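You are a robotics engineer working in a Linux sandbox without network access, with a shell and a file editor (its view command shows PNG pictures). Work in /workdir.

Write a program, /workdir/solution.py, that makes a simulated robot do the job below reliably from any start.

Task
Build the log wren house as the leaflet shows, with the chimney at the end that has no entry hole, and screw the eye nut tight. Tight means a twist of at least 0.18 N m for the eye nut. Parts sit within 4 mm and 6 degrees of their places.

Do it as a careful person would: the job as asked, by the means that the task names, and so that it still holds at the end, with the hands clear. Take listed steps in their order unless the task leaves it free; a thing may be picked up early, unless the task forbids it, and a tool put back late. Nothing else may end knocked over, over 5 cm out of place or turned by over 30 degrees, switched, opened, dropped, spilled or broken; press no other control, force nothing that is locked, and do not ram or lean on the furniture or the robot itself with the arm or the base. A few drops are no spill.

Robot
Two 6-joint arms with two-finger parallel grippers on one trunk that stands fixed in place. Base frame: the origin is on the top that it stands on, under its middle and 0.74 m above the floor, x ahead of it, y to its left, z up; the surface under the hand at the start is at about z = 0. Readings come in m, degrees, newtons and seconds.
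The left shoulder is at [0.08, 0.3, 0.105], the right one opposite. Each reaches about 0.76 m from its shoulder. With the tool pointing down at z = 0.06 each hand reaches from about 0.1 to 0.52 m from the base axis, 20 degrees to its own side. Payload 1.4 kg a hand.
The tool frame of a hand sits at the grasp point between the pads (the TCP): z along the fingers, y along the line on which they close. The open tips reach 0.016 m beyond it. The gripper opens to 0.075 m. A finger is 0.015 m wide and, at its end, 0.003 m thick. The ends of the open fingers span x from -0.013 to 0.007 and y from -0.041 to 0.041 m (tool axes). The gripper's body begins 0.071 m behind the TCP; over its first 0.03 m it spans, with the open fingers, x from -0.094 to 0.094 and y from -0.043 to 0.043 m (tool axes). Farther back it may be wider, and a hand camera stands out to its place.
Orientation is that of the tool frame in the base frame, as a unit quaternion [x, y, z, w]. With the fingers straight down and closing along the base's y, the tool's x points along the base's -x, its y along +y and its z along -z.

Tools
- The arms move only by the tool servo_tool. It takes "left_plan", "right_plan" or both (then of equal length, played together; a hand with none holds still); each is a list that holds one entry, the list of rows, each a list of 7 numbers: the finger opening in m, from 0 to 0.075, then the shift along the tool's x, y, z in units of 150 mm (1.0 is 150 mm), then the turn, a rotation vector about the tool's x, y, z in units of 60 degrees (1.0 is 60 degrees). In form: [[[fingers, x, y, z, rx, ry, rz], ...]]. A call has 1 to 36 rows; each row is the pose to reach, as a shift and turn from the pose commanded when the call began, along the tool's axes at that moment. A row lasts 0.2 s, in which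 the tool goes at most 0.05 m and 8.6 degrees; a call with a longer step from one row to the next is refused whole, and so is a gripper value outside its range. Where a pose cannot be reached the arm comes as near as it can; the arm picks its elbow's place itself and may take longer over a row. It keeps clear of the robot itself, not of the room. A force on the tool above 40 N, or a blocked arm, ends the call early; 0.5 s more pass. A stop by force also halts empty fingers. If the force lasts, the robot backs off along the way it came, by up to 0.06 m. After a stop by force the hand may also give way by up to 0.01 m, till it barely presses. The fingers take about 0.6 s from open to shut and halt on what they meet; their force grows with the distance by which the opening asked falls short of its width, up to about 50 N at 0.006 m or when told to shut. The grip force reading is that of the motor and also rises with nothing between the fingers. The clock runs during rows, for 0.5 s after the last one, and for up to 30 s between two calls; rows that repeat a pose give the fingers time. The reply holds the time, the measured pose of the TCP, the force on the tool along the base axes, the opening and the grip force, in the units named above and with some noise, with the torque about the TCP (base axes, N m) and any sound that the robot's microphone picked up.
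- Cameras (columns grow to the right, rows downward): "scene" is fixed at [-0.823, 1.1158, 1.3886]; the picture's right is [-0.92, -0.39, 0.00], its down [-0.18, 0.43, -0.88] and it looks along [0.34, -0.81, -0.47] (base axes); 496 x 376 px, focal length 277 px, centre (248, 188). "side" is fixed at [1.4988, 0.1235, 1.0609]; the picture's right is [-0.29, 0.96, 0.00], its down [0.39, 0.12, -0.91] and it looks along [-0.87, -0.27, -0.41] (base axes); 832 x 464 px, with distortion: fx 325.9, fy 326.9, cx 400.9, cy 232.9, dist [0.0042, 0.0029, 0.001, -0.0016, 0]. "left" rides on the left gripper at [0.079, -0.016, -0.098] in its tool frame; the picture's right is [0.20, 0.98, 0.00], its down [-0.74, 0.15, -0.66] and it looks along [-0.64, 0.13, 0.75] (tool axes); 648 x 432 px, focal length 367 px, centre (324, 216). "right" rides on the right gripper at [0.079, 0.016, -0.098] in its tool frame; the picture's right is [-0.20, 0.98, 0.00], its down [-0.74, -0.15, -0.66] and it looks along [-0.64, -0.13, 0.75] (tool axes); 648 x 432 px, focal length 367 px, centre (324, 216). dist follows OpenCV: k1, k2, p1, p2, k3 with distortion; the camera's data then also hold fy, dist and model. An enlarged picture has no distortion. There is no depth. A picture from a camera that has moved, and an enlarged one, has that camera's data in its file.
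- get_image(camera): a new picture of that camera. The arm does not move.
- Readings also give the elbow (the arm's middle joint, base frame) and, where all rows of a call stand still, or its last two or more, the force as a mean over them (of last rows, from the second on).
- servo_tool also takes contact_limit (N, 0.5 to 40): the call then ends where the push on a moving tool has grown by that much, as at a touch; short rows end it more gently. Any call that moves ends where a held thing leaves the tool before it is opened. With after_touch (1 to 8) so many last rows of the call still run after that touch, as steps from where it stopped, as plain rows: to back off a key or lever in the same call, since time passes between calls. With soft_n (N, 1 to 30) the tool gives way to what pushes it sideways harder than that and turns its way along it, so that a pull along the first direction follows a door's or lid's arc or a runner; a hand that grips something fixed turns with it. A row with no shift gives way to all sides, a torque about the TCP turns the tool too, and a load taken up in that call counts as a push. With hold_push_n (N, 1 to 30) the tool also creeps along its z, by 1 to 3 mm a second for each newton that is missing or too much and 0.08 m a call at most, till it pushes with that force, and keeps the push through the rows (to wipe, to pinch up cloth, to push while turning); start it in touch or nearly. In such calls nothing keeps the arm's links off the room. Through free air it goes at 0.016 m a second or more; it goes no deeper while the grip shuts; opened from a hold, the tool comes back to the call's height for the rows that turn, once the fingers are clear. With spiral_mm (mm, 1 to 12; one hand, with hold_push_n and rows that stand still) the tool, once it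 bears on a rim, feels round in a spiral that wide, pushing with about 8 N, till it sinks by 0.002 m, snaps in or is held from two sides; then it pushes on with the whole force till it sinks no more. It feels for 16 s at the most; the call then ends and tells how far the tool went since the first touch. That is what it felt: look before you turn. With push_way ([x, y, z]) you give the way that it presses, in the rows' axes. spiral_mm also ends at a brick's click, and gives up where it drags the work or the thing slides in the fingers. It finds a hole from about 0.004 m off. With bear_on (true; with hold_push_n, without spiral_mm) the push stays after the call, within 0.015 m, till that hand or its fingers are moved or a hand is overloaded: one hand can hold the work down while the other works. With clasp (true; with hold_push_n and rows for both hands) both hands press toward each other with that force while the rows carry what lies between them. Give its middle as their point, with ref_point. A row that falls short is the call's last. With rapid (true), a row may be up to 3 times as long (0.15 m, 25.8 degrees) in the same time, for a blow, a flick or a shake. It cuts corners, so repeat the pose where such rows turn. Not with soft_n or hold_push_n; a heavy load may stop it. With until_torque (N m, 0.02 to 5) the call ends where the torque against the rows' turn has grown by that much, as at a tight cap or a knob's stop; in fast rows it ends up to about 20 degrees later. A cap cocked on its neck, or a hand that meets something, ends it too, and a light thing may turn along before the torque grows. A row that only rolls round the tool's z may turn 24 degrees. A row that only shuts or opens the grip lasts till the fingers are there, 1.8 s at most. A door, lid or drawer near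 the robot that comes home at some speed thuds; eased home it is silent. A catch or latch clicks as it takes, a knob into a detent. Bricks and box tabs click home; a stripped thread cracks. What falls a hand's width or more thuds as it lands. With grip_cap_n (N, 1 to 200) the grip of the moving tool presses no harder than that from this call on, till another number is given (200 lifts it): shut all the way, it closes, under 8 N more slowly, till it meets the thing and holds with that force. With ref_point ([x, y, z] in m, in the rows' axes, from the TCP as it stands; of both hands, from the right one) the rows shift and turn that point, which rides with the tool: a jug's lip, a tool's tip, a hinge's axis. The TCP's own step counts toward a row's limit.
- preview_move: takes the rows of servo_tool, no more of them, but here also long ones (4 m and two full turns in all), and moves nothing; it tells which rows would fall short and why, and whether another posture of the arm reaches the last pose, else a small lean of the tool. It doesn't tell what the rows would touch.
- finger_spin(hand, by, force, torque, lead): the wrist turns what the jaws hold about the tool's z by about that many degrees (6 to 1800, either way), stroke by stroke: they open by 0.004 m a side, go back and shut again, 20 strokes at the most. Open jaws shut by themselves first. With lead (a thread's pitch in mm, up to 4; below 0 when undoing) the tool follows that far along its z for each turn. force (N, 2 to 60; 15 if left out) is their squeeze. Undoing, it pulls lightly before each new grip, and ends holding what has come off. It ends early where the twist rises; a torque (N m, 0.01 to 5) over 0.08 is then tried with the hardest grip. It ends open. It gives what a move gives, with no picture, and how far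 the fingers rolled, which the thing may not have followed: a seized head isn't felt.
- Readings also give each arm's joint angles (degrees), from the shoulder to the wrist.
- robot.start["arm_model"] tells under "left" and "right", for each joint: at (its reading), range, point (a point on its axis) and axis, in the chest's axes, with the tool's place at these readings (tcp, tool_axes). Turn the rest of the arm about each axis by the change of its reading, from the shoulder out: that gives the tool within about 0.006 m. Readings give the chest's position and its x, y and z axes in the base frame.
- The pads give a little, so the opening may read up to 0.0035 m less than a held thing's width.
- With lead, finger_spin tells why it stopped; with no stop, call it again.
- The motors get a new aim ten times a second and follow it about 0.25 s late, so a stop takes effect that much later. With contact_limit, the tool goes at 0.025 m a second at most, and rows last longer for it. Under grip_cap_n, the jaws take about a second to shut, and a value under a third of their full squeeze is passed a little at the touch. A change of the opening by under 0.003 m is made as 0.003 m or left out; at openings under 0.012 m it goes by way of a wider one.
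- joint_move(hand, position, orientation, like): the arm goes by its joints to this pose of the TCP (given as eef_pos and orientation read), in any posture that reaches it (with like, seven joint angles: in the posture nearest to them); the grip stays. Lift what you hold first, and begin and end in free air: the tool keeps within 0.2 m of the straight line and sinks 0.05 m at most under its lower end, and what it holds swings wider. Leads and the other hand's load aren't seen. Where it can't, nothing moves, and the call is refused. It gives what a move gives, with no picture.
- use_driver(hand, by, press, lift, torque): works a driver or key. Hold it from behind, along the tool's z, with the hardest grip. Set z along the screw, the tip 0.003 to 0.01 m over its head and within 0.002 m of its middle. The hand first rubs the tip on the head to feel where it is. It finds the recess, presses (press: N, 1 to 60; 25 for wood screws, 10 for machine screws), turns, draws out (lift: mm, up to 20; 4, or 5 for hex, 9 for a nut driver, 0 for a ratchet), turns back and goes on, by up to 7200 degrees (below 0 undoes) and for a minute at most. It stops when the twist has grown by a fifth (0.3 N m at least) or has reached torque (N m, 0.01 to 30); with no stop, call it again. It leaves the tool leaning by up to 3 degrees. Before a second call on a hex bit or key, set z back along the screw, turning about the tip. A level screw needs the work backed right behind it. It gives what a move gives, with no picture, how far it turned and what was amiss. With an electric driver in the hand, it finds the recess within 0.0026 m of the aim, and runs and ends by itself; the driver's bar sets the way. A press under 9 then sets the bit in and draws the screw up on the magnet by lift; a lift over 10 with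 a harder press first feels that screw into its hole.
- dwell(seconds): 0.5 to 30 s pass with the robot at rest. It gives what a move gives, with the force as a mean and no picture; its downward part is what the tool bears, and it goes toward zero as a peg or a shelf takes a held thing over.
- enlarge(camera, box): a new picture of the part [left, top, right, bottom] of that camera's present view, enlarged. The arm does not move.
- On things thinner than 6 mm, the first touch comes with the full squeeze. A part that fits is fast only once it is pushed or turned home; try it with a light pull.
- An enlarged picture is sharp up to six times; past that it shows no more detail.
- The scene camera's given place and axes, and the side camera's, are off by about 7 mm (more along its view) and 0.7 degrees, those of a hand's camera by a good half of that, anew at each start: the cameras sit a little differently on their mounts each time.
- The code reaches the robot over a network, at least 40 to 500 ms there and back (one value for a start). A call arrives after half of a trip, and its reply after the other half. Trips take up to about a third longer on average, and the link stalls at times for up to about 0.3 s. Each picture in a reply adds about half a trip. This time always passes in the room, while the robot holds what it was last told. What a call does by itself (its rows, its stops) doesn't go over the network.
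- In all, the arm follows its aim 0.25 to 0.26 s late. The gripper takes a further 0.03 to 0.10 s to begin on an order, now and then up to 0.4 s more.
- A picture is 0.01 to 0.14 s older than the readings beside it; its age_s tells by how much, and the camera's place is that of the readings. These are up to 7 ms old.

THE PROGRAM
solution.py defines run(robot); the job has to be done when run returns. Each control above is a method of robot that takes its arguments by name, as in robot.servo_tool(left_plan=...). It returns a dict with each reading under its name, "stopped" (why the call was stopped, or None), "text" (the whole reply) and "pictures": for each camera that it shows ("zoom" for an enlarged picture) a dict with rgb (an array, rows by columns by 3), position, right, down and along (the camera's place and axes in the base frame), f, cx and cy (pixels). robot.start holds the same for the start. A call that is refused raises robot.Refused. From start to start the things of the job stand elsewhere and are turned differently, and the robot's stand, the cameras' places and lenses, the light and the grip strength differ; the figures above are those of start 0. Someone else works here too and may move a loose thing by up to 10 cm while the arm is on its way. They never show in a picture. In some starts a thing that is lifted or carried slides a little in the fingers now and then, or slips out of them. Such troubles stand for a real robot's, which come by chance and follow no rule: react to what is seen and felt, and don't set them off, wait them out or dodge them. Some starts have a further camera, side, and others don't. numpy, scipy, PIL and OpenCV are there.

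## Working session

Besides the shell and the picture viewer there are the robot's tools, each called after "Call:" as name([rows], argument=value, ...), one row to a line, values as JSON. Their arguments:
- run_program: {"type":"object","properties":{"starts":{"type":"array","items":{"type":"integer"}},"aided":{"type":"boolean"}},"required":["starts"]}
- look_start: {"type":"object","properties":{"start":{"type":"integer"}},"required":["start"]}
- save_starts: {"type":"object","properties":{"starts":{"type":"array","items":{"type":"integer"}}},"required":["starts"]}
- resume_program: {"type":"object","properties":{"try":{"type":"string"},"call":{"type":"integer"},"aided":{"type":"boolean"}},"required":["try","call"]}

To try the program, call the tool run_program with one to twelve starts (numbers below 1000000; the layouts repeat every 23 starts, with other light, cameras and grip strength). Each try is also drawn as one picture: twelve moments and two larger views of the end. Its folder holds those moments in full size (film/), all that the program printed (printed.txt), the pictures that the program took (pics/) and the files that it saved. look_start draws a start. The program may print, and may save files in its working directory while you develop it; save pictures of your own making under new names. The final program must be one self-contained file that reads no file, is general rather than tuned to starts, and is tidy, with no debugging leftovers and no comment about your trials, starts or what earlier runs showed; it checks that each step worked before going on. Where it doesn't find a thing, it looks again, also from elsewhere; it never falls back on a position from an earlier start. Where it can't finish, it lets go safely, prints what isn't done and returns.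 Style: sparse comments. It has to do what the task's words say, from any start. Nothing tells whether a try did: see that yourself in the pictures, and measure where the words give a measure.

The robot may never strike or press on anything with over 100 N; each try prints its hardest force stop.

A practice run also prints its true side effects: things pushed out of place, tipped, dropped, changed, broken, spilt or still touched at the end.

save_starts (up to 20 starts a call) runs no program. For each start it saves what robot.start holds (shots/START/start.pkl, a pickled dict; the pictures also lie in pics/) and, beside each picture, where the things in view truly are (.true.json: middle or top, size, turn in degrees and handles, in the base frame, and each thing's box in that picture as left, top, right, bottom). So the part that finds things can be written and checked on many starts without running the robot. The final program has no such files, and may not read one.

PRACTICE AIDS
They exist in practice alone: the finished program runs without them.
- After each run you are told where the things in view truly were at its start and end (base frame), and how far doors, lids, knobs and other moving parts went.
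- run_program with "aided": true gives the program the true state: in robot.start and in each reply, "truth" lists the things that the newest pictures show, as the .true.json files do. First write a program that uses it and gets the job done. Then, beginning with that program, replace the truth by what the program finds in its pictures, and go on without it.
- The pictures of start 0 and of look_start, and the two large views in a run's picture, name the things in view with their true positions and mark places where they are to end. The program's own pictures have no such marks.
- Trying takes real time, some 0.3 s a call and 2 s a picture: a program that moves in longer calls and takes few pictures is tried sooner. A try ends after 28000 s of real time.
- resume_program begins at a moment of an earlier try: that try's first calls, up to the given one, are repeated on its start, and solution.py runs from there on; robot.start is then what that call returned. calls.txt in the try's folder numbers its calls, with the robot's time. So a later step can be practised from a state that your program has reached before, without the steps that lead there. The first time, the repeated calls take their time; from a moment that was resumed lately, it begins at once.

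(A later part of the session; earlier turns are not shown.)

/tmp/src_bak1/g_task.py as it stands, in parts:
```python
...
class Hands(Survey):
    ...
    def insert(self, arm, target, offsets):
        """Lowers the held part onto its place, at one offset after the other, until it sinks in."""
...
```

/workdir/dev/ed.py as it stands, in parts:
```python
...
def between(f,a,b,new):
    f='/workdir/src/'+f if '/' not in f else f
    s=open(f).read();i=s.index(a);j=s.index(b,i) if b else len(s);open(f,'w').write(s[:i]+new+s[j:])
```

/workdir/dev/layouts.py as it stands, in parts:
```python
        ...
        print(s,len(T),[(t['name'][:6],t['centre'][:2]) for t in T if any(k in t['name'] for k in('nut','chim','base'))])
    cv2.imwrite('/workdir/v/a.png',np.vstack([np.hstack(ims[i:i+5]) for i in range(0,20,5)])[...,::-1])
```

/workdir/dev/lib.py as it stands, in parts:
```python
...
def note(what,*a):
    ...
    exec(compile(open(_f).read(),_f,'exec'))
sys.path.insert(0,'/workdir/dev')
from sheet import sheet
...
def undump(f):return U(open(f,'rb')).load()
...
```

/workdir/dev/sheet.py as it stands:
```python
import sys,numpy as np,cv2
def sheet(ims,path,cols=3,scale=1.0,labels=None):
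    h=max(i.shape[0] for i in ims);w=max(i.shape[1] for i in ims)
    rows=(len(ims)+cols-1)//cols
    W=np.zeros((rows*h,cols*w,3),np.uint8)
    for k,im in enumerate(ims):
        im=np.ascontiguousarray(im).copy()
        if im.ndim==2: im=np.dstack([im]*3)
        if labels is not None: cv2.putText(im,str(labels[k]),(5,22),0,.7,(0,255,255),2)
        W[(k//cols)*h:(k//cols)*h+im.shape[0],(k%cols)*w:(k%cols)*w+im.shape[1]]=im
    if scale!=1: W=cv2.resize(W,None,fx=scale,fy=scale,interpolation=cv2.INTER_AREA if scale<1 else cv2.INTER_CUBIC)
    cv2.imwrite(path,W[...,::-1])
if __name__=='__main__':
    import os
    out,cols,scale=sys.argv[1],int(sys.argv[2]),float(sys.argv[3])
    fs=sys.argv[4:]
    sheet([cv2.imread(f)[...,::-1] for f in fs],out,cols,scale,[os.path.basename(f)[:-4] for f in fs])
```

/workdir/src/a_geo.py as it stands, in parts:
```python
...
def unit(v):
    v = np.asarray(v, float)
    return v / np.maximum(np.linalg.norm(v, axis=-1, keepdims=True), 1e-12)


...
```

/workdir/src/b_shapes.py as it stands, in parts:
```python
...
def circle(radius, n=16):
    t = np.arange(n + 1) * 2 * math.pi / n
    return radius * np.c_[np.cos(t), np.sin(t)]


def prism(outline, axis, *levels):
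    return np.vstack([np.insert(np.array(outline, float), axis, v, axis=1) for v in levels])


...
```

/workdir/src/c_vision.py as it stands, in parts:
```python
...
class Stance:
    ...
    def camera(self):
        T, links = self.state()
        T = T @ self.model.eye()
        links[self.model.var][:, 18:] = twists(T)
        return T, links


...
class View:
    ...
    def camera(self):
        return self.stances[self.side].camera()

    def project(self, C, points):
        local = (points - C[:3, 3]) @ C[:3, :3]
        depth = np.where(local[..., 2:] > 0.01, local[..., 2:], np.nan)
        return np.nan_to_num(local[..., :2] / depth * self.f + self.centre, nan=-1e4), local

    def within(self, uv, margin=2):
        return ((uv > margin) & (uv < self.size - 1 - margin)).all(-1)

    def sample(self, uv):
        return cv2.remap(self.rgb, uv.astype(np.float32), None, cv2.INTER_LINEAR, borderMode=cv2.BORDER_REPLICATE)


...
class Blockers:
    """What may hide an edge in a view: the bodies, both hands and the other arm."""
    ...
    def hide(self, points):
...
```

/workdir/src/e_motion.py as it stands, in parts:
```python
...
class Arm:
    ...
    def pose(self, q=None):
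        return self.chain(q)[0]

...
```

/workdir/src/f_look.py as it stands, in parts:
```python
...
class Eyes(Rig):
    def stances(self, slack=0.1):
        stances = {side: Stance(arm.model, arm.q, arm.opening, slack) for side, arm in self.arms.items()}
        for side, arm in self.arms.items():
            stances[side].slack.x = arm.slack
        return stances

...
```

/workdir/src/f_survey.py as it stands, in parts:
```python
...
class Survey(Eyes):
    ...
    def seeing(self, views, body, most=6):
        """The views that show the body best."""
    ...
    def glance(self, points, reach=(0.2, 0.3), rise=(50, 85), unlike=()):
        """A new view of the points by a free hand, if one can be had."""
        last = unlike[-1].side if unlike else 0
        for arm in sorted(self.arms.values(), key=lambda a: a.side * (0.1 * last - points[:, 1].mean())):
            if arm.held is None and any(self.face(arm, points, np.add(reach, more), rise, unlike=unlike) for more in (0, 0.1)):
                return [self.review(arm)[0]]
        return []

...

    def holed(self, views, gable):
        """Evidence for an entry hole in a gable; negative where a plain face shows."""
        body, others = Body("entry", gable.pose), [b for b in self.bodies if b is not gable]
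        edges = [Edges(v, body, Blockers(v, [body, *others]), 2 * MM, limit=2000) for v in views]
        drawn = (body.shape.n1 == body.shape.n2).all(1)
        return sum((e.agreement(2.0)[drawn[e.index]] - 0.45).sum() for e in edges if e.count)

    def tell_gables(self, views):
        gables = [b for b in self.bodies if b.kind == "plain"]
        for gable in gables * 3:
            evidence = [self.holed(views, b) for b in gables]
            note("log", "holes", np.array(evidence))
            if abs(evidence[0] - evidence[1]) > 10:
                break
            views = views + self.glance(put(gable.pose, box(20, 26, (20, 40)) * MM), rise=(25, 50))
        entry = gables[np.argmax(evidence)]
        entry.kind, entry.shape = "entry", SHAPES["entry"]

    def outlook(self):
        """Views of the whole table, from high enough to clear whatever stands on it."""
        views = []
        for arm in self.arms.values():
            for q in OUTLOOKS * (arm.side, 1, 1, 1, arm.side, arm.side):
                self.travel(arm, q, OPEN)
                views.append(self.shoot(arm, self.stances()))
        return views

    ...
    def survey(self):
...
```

Call:
run_program(starts=[34,35,37,38,39,40,41,42])

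```text
start 34: the program ran to its end; ended at 126 s after 58 calls; force stops 0; side effects: none; picture: runs/036_start34/film.png
truly, at the start (base frame, m): notched log middle [0.126, 0.09, 0.011], turned 30.0 degrees; notched log middle [0.237, 0.122, 0.011], turned -86.0 degrees; notched log middle [0.28, 0.12, 0.011], turned -89.0 degrees; notched log middle [0.33, 0.106, 0.011], turned -90.0 degrees; notched log middle [0.154, -0.204, 0.011], turned -86.0 degrees; notched log middle [0.37, 0.132, 0.011], turned -92.0 degrees; notched log middle [0.444, 0.142, 0.011], turned -93.0 degrees; notched log middle [0.227, -0.257, 0.011], turned -94.0 degrees; notched log middle [0.453, -0.272, 0.011], turned -110.0 degrees; notched log middle [0.286, -0.275, 0.011], turned -91.0 degrees; notched log middle [0.338, -0.296, 0.011], turned -93.0 degrees; notched log middle [0.386, -0.306, 0.011], turned -86.0 degrees; entry gable middle [0.509, -0.059, 0.035], turned 88.0 degrees; plain gable middle [0.427, -0.068, 0.035], turned -111.0 degrees; roof board middle [0.223, 0.272, 0.011], turned -91.0 degrees; roof board middle [0.214, -0.439, 0.011], turned -85.0 degrees
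truly, at the end (base frame, m): notched log middle [0.126, 0.09, 0.011], turned 30.0 degrees; notched log middle [0.237, 0.122, 0.011], turned -86.0 degrees; notched log middle [0.28, 0.12, 0.011], turned -89.0 degrees; notched log middle [0.33, 0.106, 0.011], turned -90.0 degrees; notched log middle [0.154, -0.204, 0.011], turned -86.0 degrees; notched log middle [0.37, 0.132, 0.011], turned -92.0 degrees; notched log middle [0.444, 0.142, 0.011], turned -93.0 degrees; notched log middle [0.227, -0.257, 0.011], turned -94.0 degrees; notched log middle [0.453, -0.272, 0.011], turned -110.0 degrees; notched log middle [0.286, -0.275, 0.011], turned -91.0 degrees; notched log middle [0.338, -0.296, 0.011], turned -93.0 degrees; notched log middle [0.386, -0.306, 0.011], turned -86.0 degrees; entry gable middle [0.509, -0.059, 0.035], turned 88.0 degrees; plain gable middle [0.427, -0.068, 0.035], turned -111.0 degrees; roof board middle [0.223, 0.272, 0.011], turned -91.0 degrees; roof board middle [0.214, -0.439, 0.011], turned -85.0 degrees

start 35: the program ran to its end; ended at 204 s after 97 calls; force stops 0; side effects: none; picture: runs/036_start35/film.png
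truly, at the start (base frame, m): notched log middle [0.148, 0.048, 0.011], turned -85.0 degrees; notched log middle [0.222, 0.178, 0.011], turned -94.0 degrees; notched log middle [0.339, 0.173, 0.011], turned -90.0 degrees; notched log middle [0.382, 0.162, 0.011], turned -89.0 degrees; notched log middle [0.189, -0.219, 0.011], turned -112.0 degrees; notched log middle [0.43, 0.171, 0.011], turned -91.0 degrees; notched log middle [0.521, 0.143, 0.011], turned -61.0 degrees; notched log middle [0.287, -0.207, 0.011], turned -89.0 degrees; notched log middle [0.546, -0.219, 0.011], turned 74.0 degrees; notched log middle [0.339, -0.221, 0.011], turned -89.0 degrees; notched log middle [0.38, -0.22, 0.011], turned -89.0 degrees; notched log middle [0.442, -0.268, 0.011], turned -93.0 degrees; entry gable middle [0.552, 0.331, 0.035], turned -150.0 degrees; plain gable middle [0.475, -0.029, 0.035], turned 108.0 degrees; roof board middle [0.368, 0.329, 0.011], turned -93.0 degrees; roof board middle [0.315, -0.389, 0.011], turned -91.0 degrees
truly, at the end (base frame, m): notched log middle [0.148, 0.048, 0.011], turned -85.0 degrees; notched log middle [0.222, 0.178, 0.011], turned -94.0 degrees; notched log middle [0.339, 0.173, 0.011], turned -90.0 degrees; notched log middle [0.382, 0.162, 0.011], turned -89.0 degrees; notched log middle [0.189, -0.219, 0.011], turned -112.0 degrees; notched log middle [0.43, 0.171, 0.011], turned -91.0 degrees; notched log middle [0.521, 0.143, 0.011], turned -61.0 degrees; notched log middle [0.287, -0.207, 0.011], turned -89.0 degrees; notched log middle [0.546, -0.219, 0.011], turned 74.0 degrees; notched log middle [0.339, -0.221, 0.011], turned -89.0 degrees; notched log middle [0.38, -0.22, 0.011], turned -89.0 degrees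; notched log middle [0.442, -0.268, 0.011], turned -93.0 degrees; entry gable middle [0.552, 0.331, 0.035], turned -150.0 degrees; plain gable middle [0.475, -0.029, 0.035], turned 108.0 degrees; roof board middle [0.368, 0.329, 0.011], turned -93.0 degrees; roof board middle [0.315, -0.389, 0.011], turned -91.0 degrees

start 37: the program ran to its end; ended at 95 s after 52 calls; force stops 0; side effects: none; picture: runs/036_start37/film.png
truly, at the start (base frame, m): notched log middle [0.147, 0.147, 0.011], turned -104.0 degrees; notched log middle [0.238, 0.181, 0.011], turned -100.0 degrees; notched log middle [0.326, 0.159, 0.011], turned -99.0 degrees; notched log middle [0.381, 0.179, 0.011], turned -92.0 degrees; notched log middle [0.197, -0.144, 0.011], turned 86.0 degrees; notched log middle [0.435, 0.18, 0.011], turned -85.0 degrees; notched log middle [0.507, 0.158, 0.011], turned -99.0 degrees; notched log middle [0.247, -0.212, 0.011], turned -94.0 degrees; notched log middle [0.484, -0.221, 0.011], turned -78.0 degrees; notched log middle [0.311, -0.218, 0.011], turned -87.0 degrees; notched log middle [0.387, -0.208, 0.011], turned -85.0 degrees; notched log middle [0.43, -0.223, 0.011], turned -90.0 degrees; entry gable middle [0.616, 0.289, 0.035], turned 86.0 degrees; plain gable middle [0.508, -0.024, 0.035], turned -92.0 degrees; roof board middle [0.292, 0.338, 0.011], turned -90.0 degrees; roof board middle [0.348, -0.374, 0.011], turned -88.0 degrees
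truly, at the end (base frame, m): notched log middle [0.147, 0.147, 0.011], turned -104.0 degrees; notched log middle [0.238, 0.181, 0.011], turned -100.0 degrees; notched log middle [0.326, 0.159, 0.011], turned -99.0 degrees; notched log middle [0.381, 0.179, 0.011], turned -92.0 degrees; notched log middle [0.197, -0.144, 0.011], turned 86.0 degrees; notched log middle [0.435, 0.18, 0.011], turned -85.0 degrees; notched log middle [0.507, 0.158, 0.011], turned -99.0 degrees; notched log middle [0.247, -0.212, 0.011], turned -94.0 degrees; notched log middle [0.484, -0.221, 0.011], turned -78.0 degrees; notched log middle [0.311, -0.218, 0.011], turned -87.0 degrees; notched log middle [0.387, -0.208, 0.011], turned -85.0 degrees; notched log middle [0.43, -0.223, 0.011], turned -90.0 degrees; entry gable middle [0.616, 0.289, 0.035], turned 86.0 degrees; plain gable middle [0.508, -0.024, 0.035], turned -92.0 degrees; roof board middle [0.292, 0.338, 0.011], turned -90.0 degrees; roof board middle [0.348, -0.374, 0.011], turned -88.0 degrees

start 38: the program ran to its end; ended at 86 s after 52 calls; force stops 0; side effects: none; picture: runs/036_start38/film.png
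truly, at the start (base frame, m): notched log middle [0.175, 0.25, 0.011], turned -70.0 degrees; notched log middle [0.262, 0.282, 0.011], turned -82.0 degrees; notched log middle [0.323, 0.28, 0.011], turned -91.0 degrees; notched log middle [0.371, 0.268, 0.011], turned -84.0 degrees; notched log middle [0.172, -0.101, 0.011], turned -106.0 degrees; notched log middle [0.427, 0.256, 0.011], turned -93.0 degrees; notched log middle [0.546, 0.295, 0.011], turned -90.0 degrees; notched log middle [0.262, -0.124, 0.011], turned -79.0 degrees; notched log middle [0.548, -0.136, 0.011], turned -92.0 degrees; notched log middle [0.336, -0.125, 0.011], turned -91.0 degrees; notched log middle [0.38, -0.12, 0.011], turned -89.0 degrees; notched log middle [0.489, -0.134, 0.011], turned -90.0 degrees; entry gable middle [0.627, 0.347, 0.035], turned 80.0 degrees; plain gable middle [0.46, 0.055, 0.035], turned 100.0 degrees; roof board middle [0.314, 0.435, 0.011], turned -93.0 degrees; roof board middle [0.333, -0.277, 0.011], turned -88.0 degrees
truly, at the end (base frame, m): notched log middle [0.175, 0.25, 0.011], turned -70.0 degrees; notched log middle [0.262, 0.282, 0.011], turned -82.0 degrees; notched log middle [0.323, 0.28, 0.011], turned -91.0 degrees; notched log middle [0.371, 0.268, 0.011], turned -84.0 degrees; notched log middle [0.172, -0.101, 0.011], turned -106.0 degrees; notched log middle [0.427, 0.256, 0.011], turned -93.0 degrees; notched log middle [0.546, 0.295, 0.011], turned -90.0 degrees; notched log middle [0.262, -0.124, 0.011], turned -79.0 degrees; notched log middle [0.548, -0.136, 0.011], turned -92.0 degrees; notched log middle [0.336, -0.125, 0.011], turned -91.0 degrees; notched log middle [0.38, -0.12, 0.011], turned -89.0 degrees;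 notched log middle [0.489, -0.134, 0.011], turned -90.0 degrees; entry gable middle [0.627, 0.347, 0.035], turned 80.0 degrees; plain gable middle [0.46, 0.055, 0.035], turned 100.0 degrees; roof board middle [0.314, 0.435, 0.011], turned -93.0 degrees; roof board middle [0.333, -0.277, 0.011], turned -88.0 degrees

start 39: the program ran to its end; ended at 150 s after 70 calls; force stops 0; side effects: none; picture: runs/036_start39/film.png
truly, at the start (base frame, m): notched log middle [0.208, 0.157, 0.011], turned -81.0 degrees; notched log middle [0.27, 0.181, 0.011], turned -88.0 degrees; notched log middle [0.319, 0.158, 0.011], turned -92.0 degrees; notched log middle [0.365, 0.178, 0.011], turned -85.0 degrees; notched log middle [0.176, -0.207, 0.011], turned -29.0 degrees; notched log middle [0.422, 0.182, 0.011], turned -85.0 degrees; notched log middle [0.511, 0.209, 0.011], turned 97.0 degrees; notched log middle [0.291, -0.218, 0.011], turned -89.0 degrees; notched log middle [0.484, -0.259, 0.011], turned -93.0 degrees; notched log middle [0.335, -0.219, 0.011], turned -86.0 degrees; notched log middle [0.384, -0.215, 0.011], turned -87.0 degrees; notched log middle [0.43, -0.223, 0.011], turned -90.0 degrees; entry gable middle [0.585, 0.362, 0.035], turned -176.0 degrees; plain gable middle [0.461, -0.013, 0.035], turned -80.0 degrees; roof board middle [0.375, 0.336, 0.011], turned -94.0 degrees; roof board middle [0.325, -0.385, 0.011], turned -91.0 degrees
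truly, at the end (base frame, m): notched log middle [0.208, 0.157, 0.011], turned -81.0 degrees; notched log middle [0.27, 0.181, 0.011], turned -88.0 degrees; notched log middle [0.319, 0.158, 0.011], turned -92.0 degrees; notched log middle [0.365, 0.178, 0.011], turned -85.0 degrees; notched log middle [0.176, -0.207, 0.011], turned -29.0 degrees; notched log middle [0.422, 0.182, 0.011], turned -85.0 degrees; notched log middle [0.511, 0.209, 0.011], turned 97.0 degrees; notched log middle [0.291, -0.218, 0.011], turned -89.0 degrees; notched log middle [0.484, -0.259, 0.011], turned -93.0 degrees; notched log middle [0.335, -0.219, 0.011], turned -86.0 degrees; notched log middle [0.384, -0.215, 0.011], turned -87.0 degrees; notched log middle [0.43, -0.223, 0.011], turned -90.0 degrees; entry gable middle [0.585, 0.362, 0.035], turned -176.0 degrees; plain gable middle [0.461, -0.013, 0.035], turned -80.0 degrees; roof board middle [0.375, 0.336, 0.011], turned -94.0 degrees; roof board middle [0.325, -0.385, 0.011], turned -91.0 degrees

start 40: the program ran to its end; ended at 133 s after 55 calls; force stops 0; side effects: none; picture: runs/036_start40/film.png
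truly, at the start (base frame, m): notched log middle [0.133, 0.18, 0.011], turned -93.0 degrees; notched log middle [0.221, 0.19, 0.011], turned -76.0 degrees; notched log middle [0.281, 0.173, 0.011], turned -87.0 degrees; notched log middle [0.329, 0.158, 0.011], turned -86.0 degrees; notched log middle [0.074, -0.123, 0.011], turned 39.0 degrees; notched log middle [0.386, 0.169, 0.011], turned -93.0 degrees; notched log middle [0.461, 0.17, 0.011], turned -73.0 degrees; notched log middle [0.209, -0.214, 0.011], turned -87.0 degrees; notched log middle [0.46, -0.192, 0.011], turned -85.0 degrees; notched log middle [0.284, -0.215, 0.011], turned -92.0 degrees; notched log middle [0.336, -0.223, 0.011], turned -85.0 degrees; notched log middle [0.398, -0.241, 0.011], turned -81.0 degrees; entry gable middle [0.568, 0.26, 0.035], turned 65.0 degrees; plain gable middle [0.471, -0.005, 0.035], turned -91.0 degrees; roof board middle [0.381, 0.335, 0.011], turned -82.0 degrees; roof board middle [0.261, -0.374, 0.011], turned -89.0 degrees
truly, at the end (base frame, m): notched log middle [0.133, 0.18, 0.011], turned -93.0 degrees; notched log middle [0.221, 0.19, 0.011], turned -76.0 degrees; notched log middle [0.281, 0.173, 0.011], turned -87.0 degrees; notched log middle [0.329, 0.158, 0.011], turned -86.0 degrees; notched log middle [0.074, -0.123, 0.011], turned 39.0 degrees; notched log middle [0.386, 0.169, 0.011], turned -93.0 degrees; notched log middle [0.461, 0.17, 0.011], turned -73.0 degrees; notched log middle [0.209, -0.214, 0.011], turned -87.0 degrees; notched log middle [0.46, -0.192, 0.011], turned -85.0 degrees; notched log middle [0.284, -0.215, 0.011], turned -92.0 degrees; notched log middle [0.336, -0.223, 0.011], turned -85.0 degrees; notched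 log middle [0.398, -0.241, 0.011], turned -81.0 degrees; entry gable middle [0.568, 0.26, 0.035], turned 65.0 degrees; plain gable middle [0.471, -0.005, 0.035], turned -91.0 degrees; roof board middle [0.381, 0.335, 0.011], turned -82.0 degrees; roof board middle [0.261, -0.374, 0.011], turned -89.0 degrees

start 41: the program ran to its end; ended at 90 s after 52 calls; force stops 0; side effects: none; picture: runs/036_start41/film.png
truly, at the start (base frame, m): notched log middle [0.199, 0.176, 0.011], turned -61.0 degrees; notched log middle [0.281, 0.162, 0.011], turned -94.0 degrees; notched log middle [0.339, 0.171, 0.011], turned -89.0 degrees; notched log middle [0.382, 0.165, 0.011], turned -89.0 degrees; notched log middle [0.195, -0.22, 0.011], turned -74.0 degrees; notched log middle [0.466, 0.151, 0.011], turned -100.0 degrees; notched log middle [0.558, 0.043, 0.011], turned 79.0 degrees; notched log middle [0.264, -0.208, 0.011], turned -83.0 degrees; notched log middle [0.513, -0.215, 0.011], turned -112.0 degrees; notched log middle [0.325, -0.222, 0.011], turned -88.0 degrees; notched log middle [0.377, -0.213, 0.011], turned -94.0 degrees; notched log middle [0.43, -0.223, 0.011], turned -90.0 degrees; entry gable middle [0.591, 0.307, 0.035], turned -179.0 degrees; plain gable middle [0.47, -0.027, 0.035], turned -88.0 degrees; roof board middle [0.361, 0.336, 0.011], turned -94.0 degrees; roof board middle [0.33, -0.38, 0.011], turned -92.0 degrees
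truly, at the end (base frame, m): notched log middle [0.199, 0.176, 0.011], turned -61.0 degrees; notched log middle [0.281, 0.162, 0.011], turned -94.0 degrees; notched log middle [0.339, 0.171, 0.011], turned -89.0 degrees; notched log middle [0.382, 0.165, 0.011], turned -89.0 degrees; notched log middle [0.195, -0.22, 0.011], turned -74.0 degrees; notched log middle [0.466, 0.151, 0.011], turned -100.0 degrees; notched log middle [0.558, 0.043, 0.011], turned 79.0 degrees; notched log middle [0.264, -0.208, 0.011], turned -83.0 degrees; notched log middle [0.513, -0.215, 0.011], turned -112.0 degrees; notched log middle [0.325, -0.222, 0.011], turned -88.0 degrees; notched log middle [0.377, -0.213, 0.011], turned -94.0 degrees; notched log middle [0.43, -0.223, 0.011], turned -90.0 degrees; entry gable middle [0.591, 0.307, 0.035], turned -179.0 degrees; plain gable middle [0.47, -0.027, 0.035], turned -88.0 degrees; roof board middle [0.361, 0.336, 0.011], turned -94.0 degrees; roof board middle [0.33, -0.38, 0.011], turned -92.0 degrees

start 42: the program ran to its end; ended at 96 s after 52 calls; force stops 0; side effects: none; picture: runs/036_start42/film.png
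truly, at the start (base frame, m): notched log middle [0.162, 0.171, 0.011], turned -77.0 degrees; notched log middle [0.224, 0.178, 0.011], turned -86.0 degrees; notched log middle [0.307, 0.18, 0.011], turned -76.0 degrees; notched log middle [0.368, 0.169, 0.011], turned -91.0 degrees; notched log middle [0.174, -0.171, 0.011], turned -53.0 degrees; notched log middle [0.418, 0.225, 0.011], turned -81.0 degrees; notched log middle [0.486, 0.074, 0.011], turned -93.0 degrees; notched log middle [0.275, -0.214, 0.011], turned -91.0 degrees; notched log middle [0.474, -0.192, 0.011], turned -89.0 degrees; notched log middle [0.33, -0.219, 0.011], turned -91.0 degrees; notched log middle [0.38, -0.22, 0.011], turned -89.0 degrees; notched log middle [0.428, -0.21, 0.011], turned -85.0 degrees; entry gable middle [0.618, 0.288, 0.035], turned -176.0 degrees; plain gable middle [0.526, -0.222, 0.035], turned -91.0 degrees; roof board middle [0.272, 0.344, 0.011], turned -88.0 degrees; roof board middle [0.25, -0.39, 0.011], turned 101.0 degrees
truly, at the end (base frame, m): notched log middle [0.162, 0.171, 0.011], turned -77.0 degrees; notched log middle [0.224, 0.178, 0.011], turned -86.0 degrees; notched log middle [0.307, 0.18, 0.011], turned -76.0 degrees; notched log middle [0.368, 0.169, 0.011], turned -91.0 degrees; notched log middle [0.174, -0.171, 0.011], turned -53.0 degrees; notched log middle [0.418, 0.225, 0.011], turned -81.0 degrees; notched log middle [0.486, 0.074, 0.011], turned -93.0 degrees; notched log middle [0.275, -0.214, 0.011], turned -91.0 degrees; notched log middle [0.474, -0.192, 0.011], turned -89.0 degrees; notched log middle [0.33, -0.219, 0.011], turned -91.0 degrees; notched log middle [0.38, -0.22, 0.011], turned -89.0 degrees; notched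 log middle [0.428, -0.21, 0.011], turned -85.0 degrees; entry gable middle [0.618, 0.288, 0.035], turned -176.0 degrees; plain gable middle [0.526, -0.222, 0.035], turned -91.0 degrees; roof board middle [0.272, 0.344, 0.011], turned -88.0 degrees; roof board middle [0.25, -0.39, 0.011], turned 101.0 degrees
```

```bash
cd /workdir; for s in 34 35 37 38 39 40 41 42; do echo == $s; grep -v " fit " runs/036_start$s/log.txt | cut -c1-230 | tail -14;  ls runs/036_start$s | grep ck; done
```

```text
== 34
[52 88s]   guess log 0.58 [ 229.47 -220.94   10.73] [-0.19  0.17 85.5 ]
[58 126s]   guess chimney (0, 0) 0.66 [ 42.61 -91.31   0.  ]
[58 126s]    settle chimney [0.45]
[58 126s]   guess chimney (90, 0) 0.68 [ 19.45 -98.36  12.15]
[58 126s]    settle chimney [0.48]
[58 126s]   guess chimney (0, 0) 0.66 [ 42.36 -91.23   0.  ]
[58 126s]    settle chimney [0.43]
[58 126s]   guess chimney (90, 0) 0.67 [ 20.1  -98.58  12.15]
[58 126s]    settle chimney [0.48]
[58 126s]   guess chimney (0, 0) 0.64 [ 41.45 -90.55   0.  ]
[58 126s]    settle chimney [0.72]
[58 126s]   guess chimney 0.72 [ 36.69 -87.82   0.01] [ 0.01 -0.02  0.06]
[58 126s] holes [ 2.8  40.43]
[58 126s] CHECKPOINT cpu 39.00
ck58.pkl
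== 35
[85 182s]   guess leaflet (0, 0) 0.02 [ 332.16 -293.04    0.  ]
[85 182s]   guess leaflet (0, 0) 0.03 [342.07 265.9   -0.  ]
[88 189s]   guess leaflet (0, 0) 0.23 [ 610.36 -127.76    0.  ]
[88 189s]    settle leaflet [0.62 0.63]
[88 189s]   guess leaflet (0, 0) 0.35 [649.43  11.6    0.  ]
[88 189s]    settle leaflet [0.46 0.63]
[88 189s]   guess leaflet (0, 0) 0.36 [650.11  13.63  -0.  ]
[88 189s]    settle leaflet [0.53 0.62]
[88 189s]   guess leaflet 0.63 [ 609.93 -151.      0.07] [ -0.33  -0.26 -12.87]
[88 189s] holes [20.93 21.64]
[91 194s] holes [20.41 29.59]
[94 200s] holes [20.41 29.37]
[97 203s] holes [18.04 29.12]
[97 203s] CHECKPOINT cpu 47.18
ck97.pkl
== 37
[52 94s]    settle log [0.65 0.65]
[52 94s]   guess log 0.65 [ 484.61 -221.78   10.18] [ -0.16  -0.31 -78.42]
[52 94s]   guess log (0, 0) 3.00 [ 388.18 -208.45   10.55]
[52 94s]    settle log [0.74 0.73]
[52 94s]   guess log 0.74 [ 388.24 -207.1    10.53] [-0.01  0.02 94.08]
[52 94s]   guess chimney (0, 0) 3.52 [ 91.44 -47.87   0.  ]
[52 94s]    settle chimney [0.85]
[52 94s]   guess chimney 0.85 [ 90.54 -48.93   0.12] [ 0.06 -0.02 94.34]
[52 94s]   guess nut (103, 0) 4.68 [180.08 -11.12  12.5 ]
[52 94s]    settle nut [0.77]
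[52 94s]   guess nut 0.77 [178.   -10.42  12.47] [65.15 97.27 75.58]
[52 94s] adjusted [0.85 0.87 0.8  0.88 0.92 0.89 0.87 0.86 0.88 0.86 0.86 0.87 0.88 0.89 0.88 0.87 0.88 0.85 0.85 0.87 0.86 0.78]
[52 94s] holes [-2.32 21.56]
[52 94s] CHECKPOINT cpu 27.39
ck52.pkl
== 38
[52 86s]    settle log [0.84]
[52 86s]   guess log 0.84 [261.12 282.61  10.61] [-0.01 -0.   98.19]
[52 86s]   guess log (0, 0) 1.65 [174.74 246.68  10.55]
[52 86s]    settle log [0.84]
[52 86s]   guess log 0.84 [174.34 249.56  10.66] [  0.03   0.01 110.08]
[52 86s]   guess chimney (0, 0) 3.71 [170.73 112.6    0.  ]
[52 86s]    settle chimney [0.83]
[52 86s]   guess chimney 0.83 [170.51 112.81   0.12] [ -0.05   0.04 -64.95]
[52 86s]   guess nut (103, 0) 4.10 [113.18  47.3   12.5 ]
[52 86s]    settle nut [0.74]
[52 86s]   guess nut 0.74 [111.43  47.79  12.55] [ 79.15 -78.3  -62.28]
[52 86s] adjusted [0.83 0.88 0.76 0.89 0.88 0.87 0.84 0.86 0.86 0.87 0.88 0.87 0.85 0.84 0.86 0.84 0.86 0.84 0.84 0.86 0.84 0.76]
[52 86s] holes [-14.86  20.19]
[52 86s] CHECKPOINT cpu 25.46
ck52.pkl
== 39
[52 97s]   guess chimney (0, 0) 4.57 [189.24  14.65   0.  ]
[52 97s]    settle chimney [0.81]
[52 97s]   guess chimney 0.81 [189.28  15.41   0.01] [ -0.09   0.   -55.49]
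[52 97s]   guess nut (103, 0) 4.94 [155.06 -42.71  12.5 ]
[52 97s]    settle nut [0.78]
[52 97s]   guess nut 0.78 [153.84 -42.77  12.44] [ 82.96 -72.33 -57.51]
[52 97s] adjusted [0.84 0.86 0.81 0.92 0.87 0.9  0.88 0.89 0.86 0.87 0.85 0.86 0.84 0.86 0.84 0.84 0.86 0.83 0.86 0.86 0.84 0.77]
[52 97s] holes [12.33 15.9 ]
[55 128s] holes [15.25 15.9 ]
[58 134s] holes [15.25 13.34]
[61 138s] holes [21.89 13.34]
[64 142s] holes [21.89 12.93]
[67 146s] holes [28.34 20.3 ]
[70 150s] CHECKPOINT cpu 29.68
ck70.pkl
== 40
[52 102s]   guess log 0.79 [132.26 180.65  10.9 ] [ 0.07 -0.07 87.36]
[52 102s]   guess log (0, 0) 2.36 [ 208.7  -210.98   10.55]
[52 102s]    settle log [0.85]
[52 102s]   guess log 0.85 [ 208.23 -213.81   10.54] [ -0.02   0.01 -87.93]
[52 102s]   guess chimney (0, 0) 1.97 [ 68.3  113.32   0.  ]
[52 102s]    settle chimney [0.82]
[52 102s]   guess chimney 0.82 [ 66.82 113.18   0.03] [  0.02   0.08 -34.34]
[52 102s]   guess nut (103, 0) 4.60 [132.77  24.27  12.5 ]
[52 102s]    settle nut [0.77]
[52 102s]   guess nut 0.77 [133.57  22.22  12.47] [ 96.86 -41.16 -32.05]
[52 102s] adjusted [0.85 0.86 0.74 0.91 0.84 0.89 0.86 0.86 0.87 0.86 0.87 0.87 0.86 0.87 0.84 0.85 0.85 0.88 0.86 0.87 0.84 0.77]
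[52 102s] holes [ 8.02 16.4 ]
[55 132s] holes [ 7.68 18.06]
[55 132s] CHECKPOINT cpu 25.49
ck55.pkl
== 41
[52 90s]    settle log [0.43 0.69]
[52 90s]   guess log 0.69 [ 378.43 -213.89   10.36] [-0.1   0.1  85.83]
[52 90s]   guess log (0, 0) 1.77 [ 197.36 -223.74   10.55]
[52 90s]    settle log [0.7  0.46]
[52 90s]   guess log 0.70 [ 196.19 -222.07   10.62] [ -0.16  -0.12 -73.8 ]
[52 90s]   guess chimney (0, 0) 4.42 [183.14   6.7    0.  ]
[52 90s]    settle chimney [0.83]
[52 90s]   guess chimney 0.83 [183.25   7.28   0.1 ] [ -0.07  -0.   -62.82]
[52 90s]   guess nut (103, 0) 4.69 [ 175.   -103.94   12.5 ]
[52 90s]    settle nut [0.7]
[52 90s]   guess nut 0.70 [ 175.48 -102.78   12.47] [ 39.64 120.13  94.  ]
[52 90s] adjusted [0.81 0.81 0.83 0.92 0.84 0.89 0.86 0.82 0.83 0.83 0.84 0.84 0.82 0.78 0.76 0.85 0.79 0.82 0.79 0.79 0.85 0.76]
[52 90s] holes [-19.28  17.64]
[52 90s] CHECKPOINT cpu 28.57
ck52.pkl
== 42
[52 96s]    settle log [0.62 0.57]
[52 96s]   guess log 0.62 [ 428.06 -209.94   10.53] [  0.08   0.07 -85.75]
[52 96s]   guess log (0, 0) 2.66 [ 175.39 -172.54   10.55]
[52 96s]    settle log [0.73 0.43]
[52 96s]   guess log 0.73 [ 174.41 -171.45   10.27] [  0.04   0.12 -53.71]
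[52 96s]   guess chimney (0, 0) 3.23 [212.74  40.01   0.  ]
[52 96s]    settle chimney [0.84]
[52 96s]   guess chimney 0.84 [212.87  40.95   0.07] [  -0.03    0.03 -112.86]
[52 96s]   guess nut (103, 0) 4.58 [ 91.   -26.49  12.5 ]
[52 96s]    settle nut [0.77]
[52 96s]   guess nut 0.77 [ 91.86 -25.31  12.45] [102.98 -11.69  -8.66]
[52 96s] adjusted [0.81 0.85 0.81 0.88 0.77 0.85 0.84 0.84 0.85 0.8  0.84 0.83 0.8  0.83 0.83 0.8  0.85 0.8  0.78 0.84 0.84 0.78]
[52 96s] holes [ 1.52 20.06]
[52 96s] CHECKPOINT cpu 28.11
ck52.pkl
```

```bash
cd /workdir; cat > dev/t37.py <<'E'
from lib import *
rows=[]
for s in (35,39,40,37,41):
    job,V=undump(f'/workdir/runs/036_start{s}/survey.pkl')
    job,_=undump(glob.glob(f'/workdir/runs/036_start{s}/ck*.pkl')[0])
    for v in V:
        for k in v.stances:v.stances[k].model=job.arms[k].model
    for g in [b for b in job.bodies if b.kind in('plain','entry')]:
        ims=[]
        for v in job.seeing(V,g,8):
            uv=v.project(v.camera()[0],put(g.pose,np.array([0,0,.03])))[0].astype(int)
            im=cv2.copyMakeBorder(v.rgb,60,60,60,60,0)[uv[1]:uv[1]+120,uv[0]:uv[0]+120]
            if im.shape[:2]==(120,120):ims.append(cv2.resize(im,None,fx=1.5,fy=1.5))
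        ims=(ims+[np.zeros((180,180,3),np.uint8)]*8)[:8];row=np.hstack(ims);cv2.putText(row,f'{s} {g.kind}',(2,12),0,.5,(255,255,255));rows.append(row)
cv2.imwrite('/workdir/v/a.png',np.hstack([np.vstack(rows)])[...,::-1])
E
python dev/t37.py
```

```text
(no output)
```

View /workdir/v/a.png

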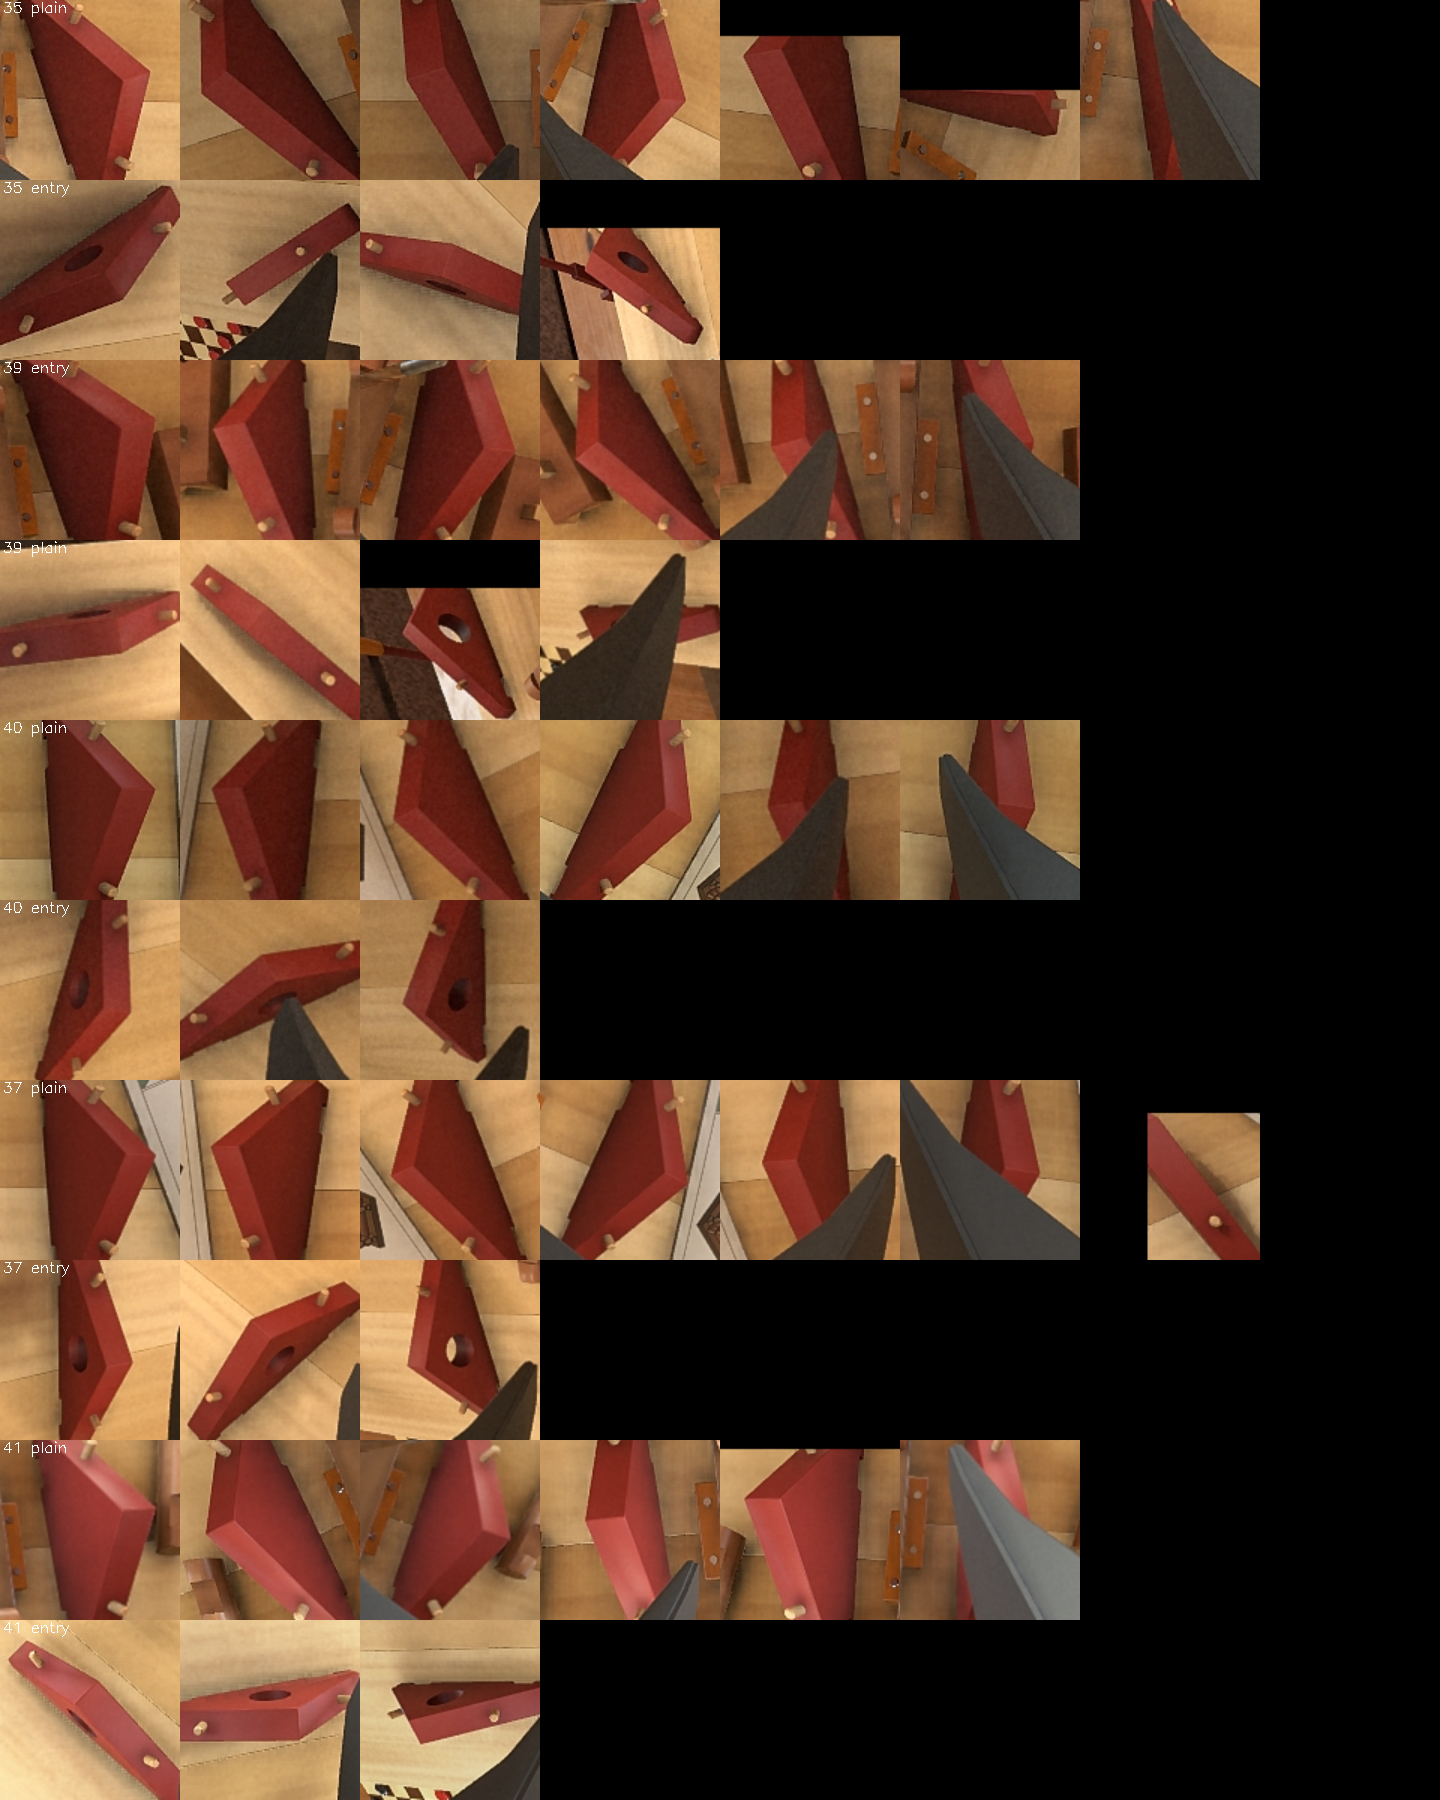

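```bash
cd /workdir; cat > /tmp/e1.py <<'E'
import sys;sys.path.insert(0,'/workdir/dev')
from ed import *
f='/workdir/src/f_survey.py'
between(f,'    def holed(','    def outlook(','''    def holed(self, views, gable):
        """In each view of a gable's face: how much the place of an entry hole stands out from the wood round it."""
        rings, out = np.concatenate([circle(r)[:-1] for r in (5, 10, 18, 20)]) + (0, DIM["entry_z"]), []
        for view in views:
            sight = put(inv(gable.pose), view.camera()[0][:3, 3])
            points = put(gable.pose, prism(rings, 1, np.sign(sight[1]) * (DIM["gable_t"] + 0.5)) * MM)
            uv = view.project(view.camera()[0], points)[0]
            if abs(unit(sight)[1]) > 0.3 and view.within(uv).all() and not Blockers(view, self.bodies).hide(points).any():
                inner, outer = np.split(np.log(view.sample(uv[None])[0, :, 0] + 8.0), 2)
                out.append(np.abs(inner - np.median(outer)).mean() - np.abs(outer - np.median(outer)).mean())
        return out

    def tell_gables(self, views):
        gables = [b for b in self.bodies if b.kind == "plain"]
        for gable in gables * 3:
            contrasts = [self.holed(views, b) for b in gables]
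            evidence = [np.sum(np.clip(c, 0, 0.14) - 0.05) for c in contrasts]
            note("log", "holes", np.array(evidence), *map(np.array, contrasts))
            if abs(evidence[0] - evidence[1]) > 0.15:
                break
            views = views + self.glance(put(gable.pose, box(20, 26, (20, 40)) * MM), rise=(25, 50), unlike=views[-2:])
        entry = gables[np.argmax(evidence)]
        entry.kind, entry.shape = "entry", SHAPES["entry"]

''')
E
python /tmp/e1.py; cat dev/ed.py; cat > dev/scenes.py <<'E'
from lib import *
def scenes():
    out={}
    for s in (0,2,4,7,10,13):out[s]=('boot',s)
    for r in sorted(glob.glob('/workdir/runs/03[36]_start*')):out[int(r.split('start')[1])%23]=('run',r)
    return out
def scene(n,views=True):
    how,r=scenes()[n]
    if how=='boot':
        j,V=undump(f'/tmp/boot{r}.pkl');return j,V
    job,_=undump(min(glob.glob(r+'/ck*.pkl'),key=lambda f:int(f.split('ck')[-1][:-4])))
    if not views:return job,None
    _,V=undump(r+'/survey.pkl')
    for v in V:
        for k in v.stances:v.stances[k].model=job.arms[k].model
    return job,V
E
cat > dev/t38.py <<'E'
from scenes import *
for n in sorted(scenes()):
    job,V=scene(n)
    print(n,[(b.kind,b.pose[:2,3].round(2),np.array(Survey.holed(job,V,b))) for b in job.bodies if b.kind in('plain','entry')])
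E
python dev/t38.py
```

```text
def sub(f,a,b):
    f='/workdir/src/'+f if '/' not in f else f
    s=open(f).read();assert s.count(a)==1,(f,s.count(a),a);open(f,'w').write(s.replace(a,b))
def between(f,a,b,new):
    f='/workdir/src/'+f if '/' not in f else f
    s=open(f).read();i=s.index(a);j=s.index(b,i) if b else len(s);open(f,'w').write(s[:i]+new+s[j:])
0 [('plain', array([ 0.52, -0.06]), array([-0.03, -0.02, -0.02, -0.03, -0.03])), ('plain', array([0.48, 0.36]), array([0.38]))]
1 [('plain', array([0.47, 0.02]), array([-0.06, -0.05, -0.05, -0.05])), ('entry', array([0.57, 0.36]), array([0.74]))]
2 [('plain', array([0.59, 0.1 ]), array([-0.02, -0.03, -0.03])), ('plain', array([0.53, 0.28]), array([0.28, 0.56]))]
3 [('plain', array([0.46, 0.09]), array([-0.03])), ('entry', array([0.49, 0.45]), array([0.58, 0.46, 0.47]))]
4 [('plain', array([ 0.51, -0.  ]), array([-0.05, -0.04, -0.04, -0.04, -0.04])), ('plain', array([0.61, 0.3 ]), array([0.11, 0.31]))]
5 [('plain', array([ 0.5 , -0.09]), array([-0.03, -0.04, -0.03, -0.02])), ('entry', array([0.61, 0.23]), array([0.13]))]
6 [('entry', array([0.53, 0.06]), array([0.33, 0.33, 0.32, 0.49, 0.49])), ('plain', array([ 0.48, -0.03]), array([-0.05, -0.05, -0.05, -0.04]))]
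7 [('plain', array([ 0.64, -0.26]), array([], dtype=float64)), ('plain', array([0.45, 0.32]), array([0.4 , 0.57]))]
8 [('plain', array([0.52, 0.03]), array([-0.06, -0.04, -0.06, -0.04, -0.05, -0.04, -0.04])), ('entry', array([0.59, 0.37]), array([0.3]))]
9 [('plain', array([ 0.48, -0.02]), array([-0.05, -0.04, -0.04, -0.06])), ('entry', array([0.58, 0.3 ]), array([0.55]))]
10 [('plain', array([ 0.5 , -0.05]), array([-0.04, -0.03, -0.05, -0.04])), ('plain', array([0.61, 0.25]), array([0.31]))]
11 [('plain', array([ 0.43, -0.07]), array([-0.04, -0.05, -0.04])), ('entry', array([ 0.51, -0.06]), array([0.26, 0.42, 0.42, 0.33]))]
12 [('plain', array([ 0.47, -0.03]), array([-0.04, -0.02, -0.02, -0.02])), ('entry', array([0.55, 0.33]), array([0.4 , 0.59]))]
13 [('plain', array([0.55, 0.01]), array([-0.03, -0.02, -0.03, -0.03, -0.02])), ('plain', array([0.63, 0.35]), array([], dtype=float64))]
14 [('plain', array([ 0.51, -0.02]), array([-0.04, -0.03, -0.04, -0.04])), ('entry', array([0.62, 0.29]), array([0.16, 0.16, 0.34]))]
15 [('plain', array([0.46, 0.06]), array([-0.05, -0.06, -0.04, -0.04])), ('entry', array([0.63, 0.35]), array([0.07, 0.15]))]
16 [('entry', array([ 0.46, -0.01]), array([-0.06, -0.07, -0.06, -0.07])), ('plain', array([0.58, 0.36]), array([0.51]))]
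17 [('plain', array([ 0.47, -0.  ]), array([-0.04, -0.05, -0.05, -0.04])), ('entry', array([0.57, 0.26]), array([0.14, 0.32]))]
18 [('plain', array([ 0.47, -0.03]), array([-0.06, -0.06, -0.07, -0.07])), ('entry', array([0.59, 0.31]), array([], dtype=float64))]
19 [('plain', array([ 0.53, -0.22]), array([-0.06, -0.08])), ('entry', array([0.62, 0.29]), array([0.63]))]
```

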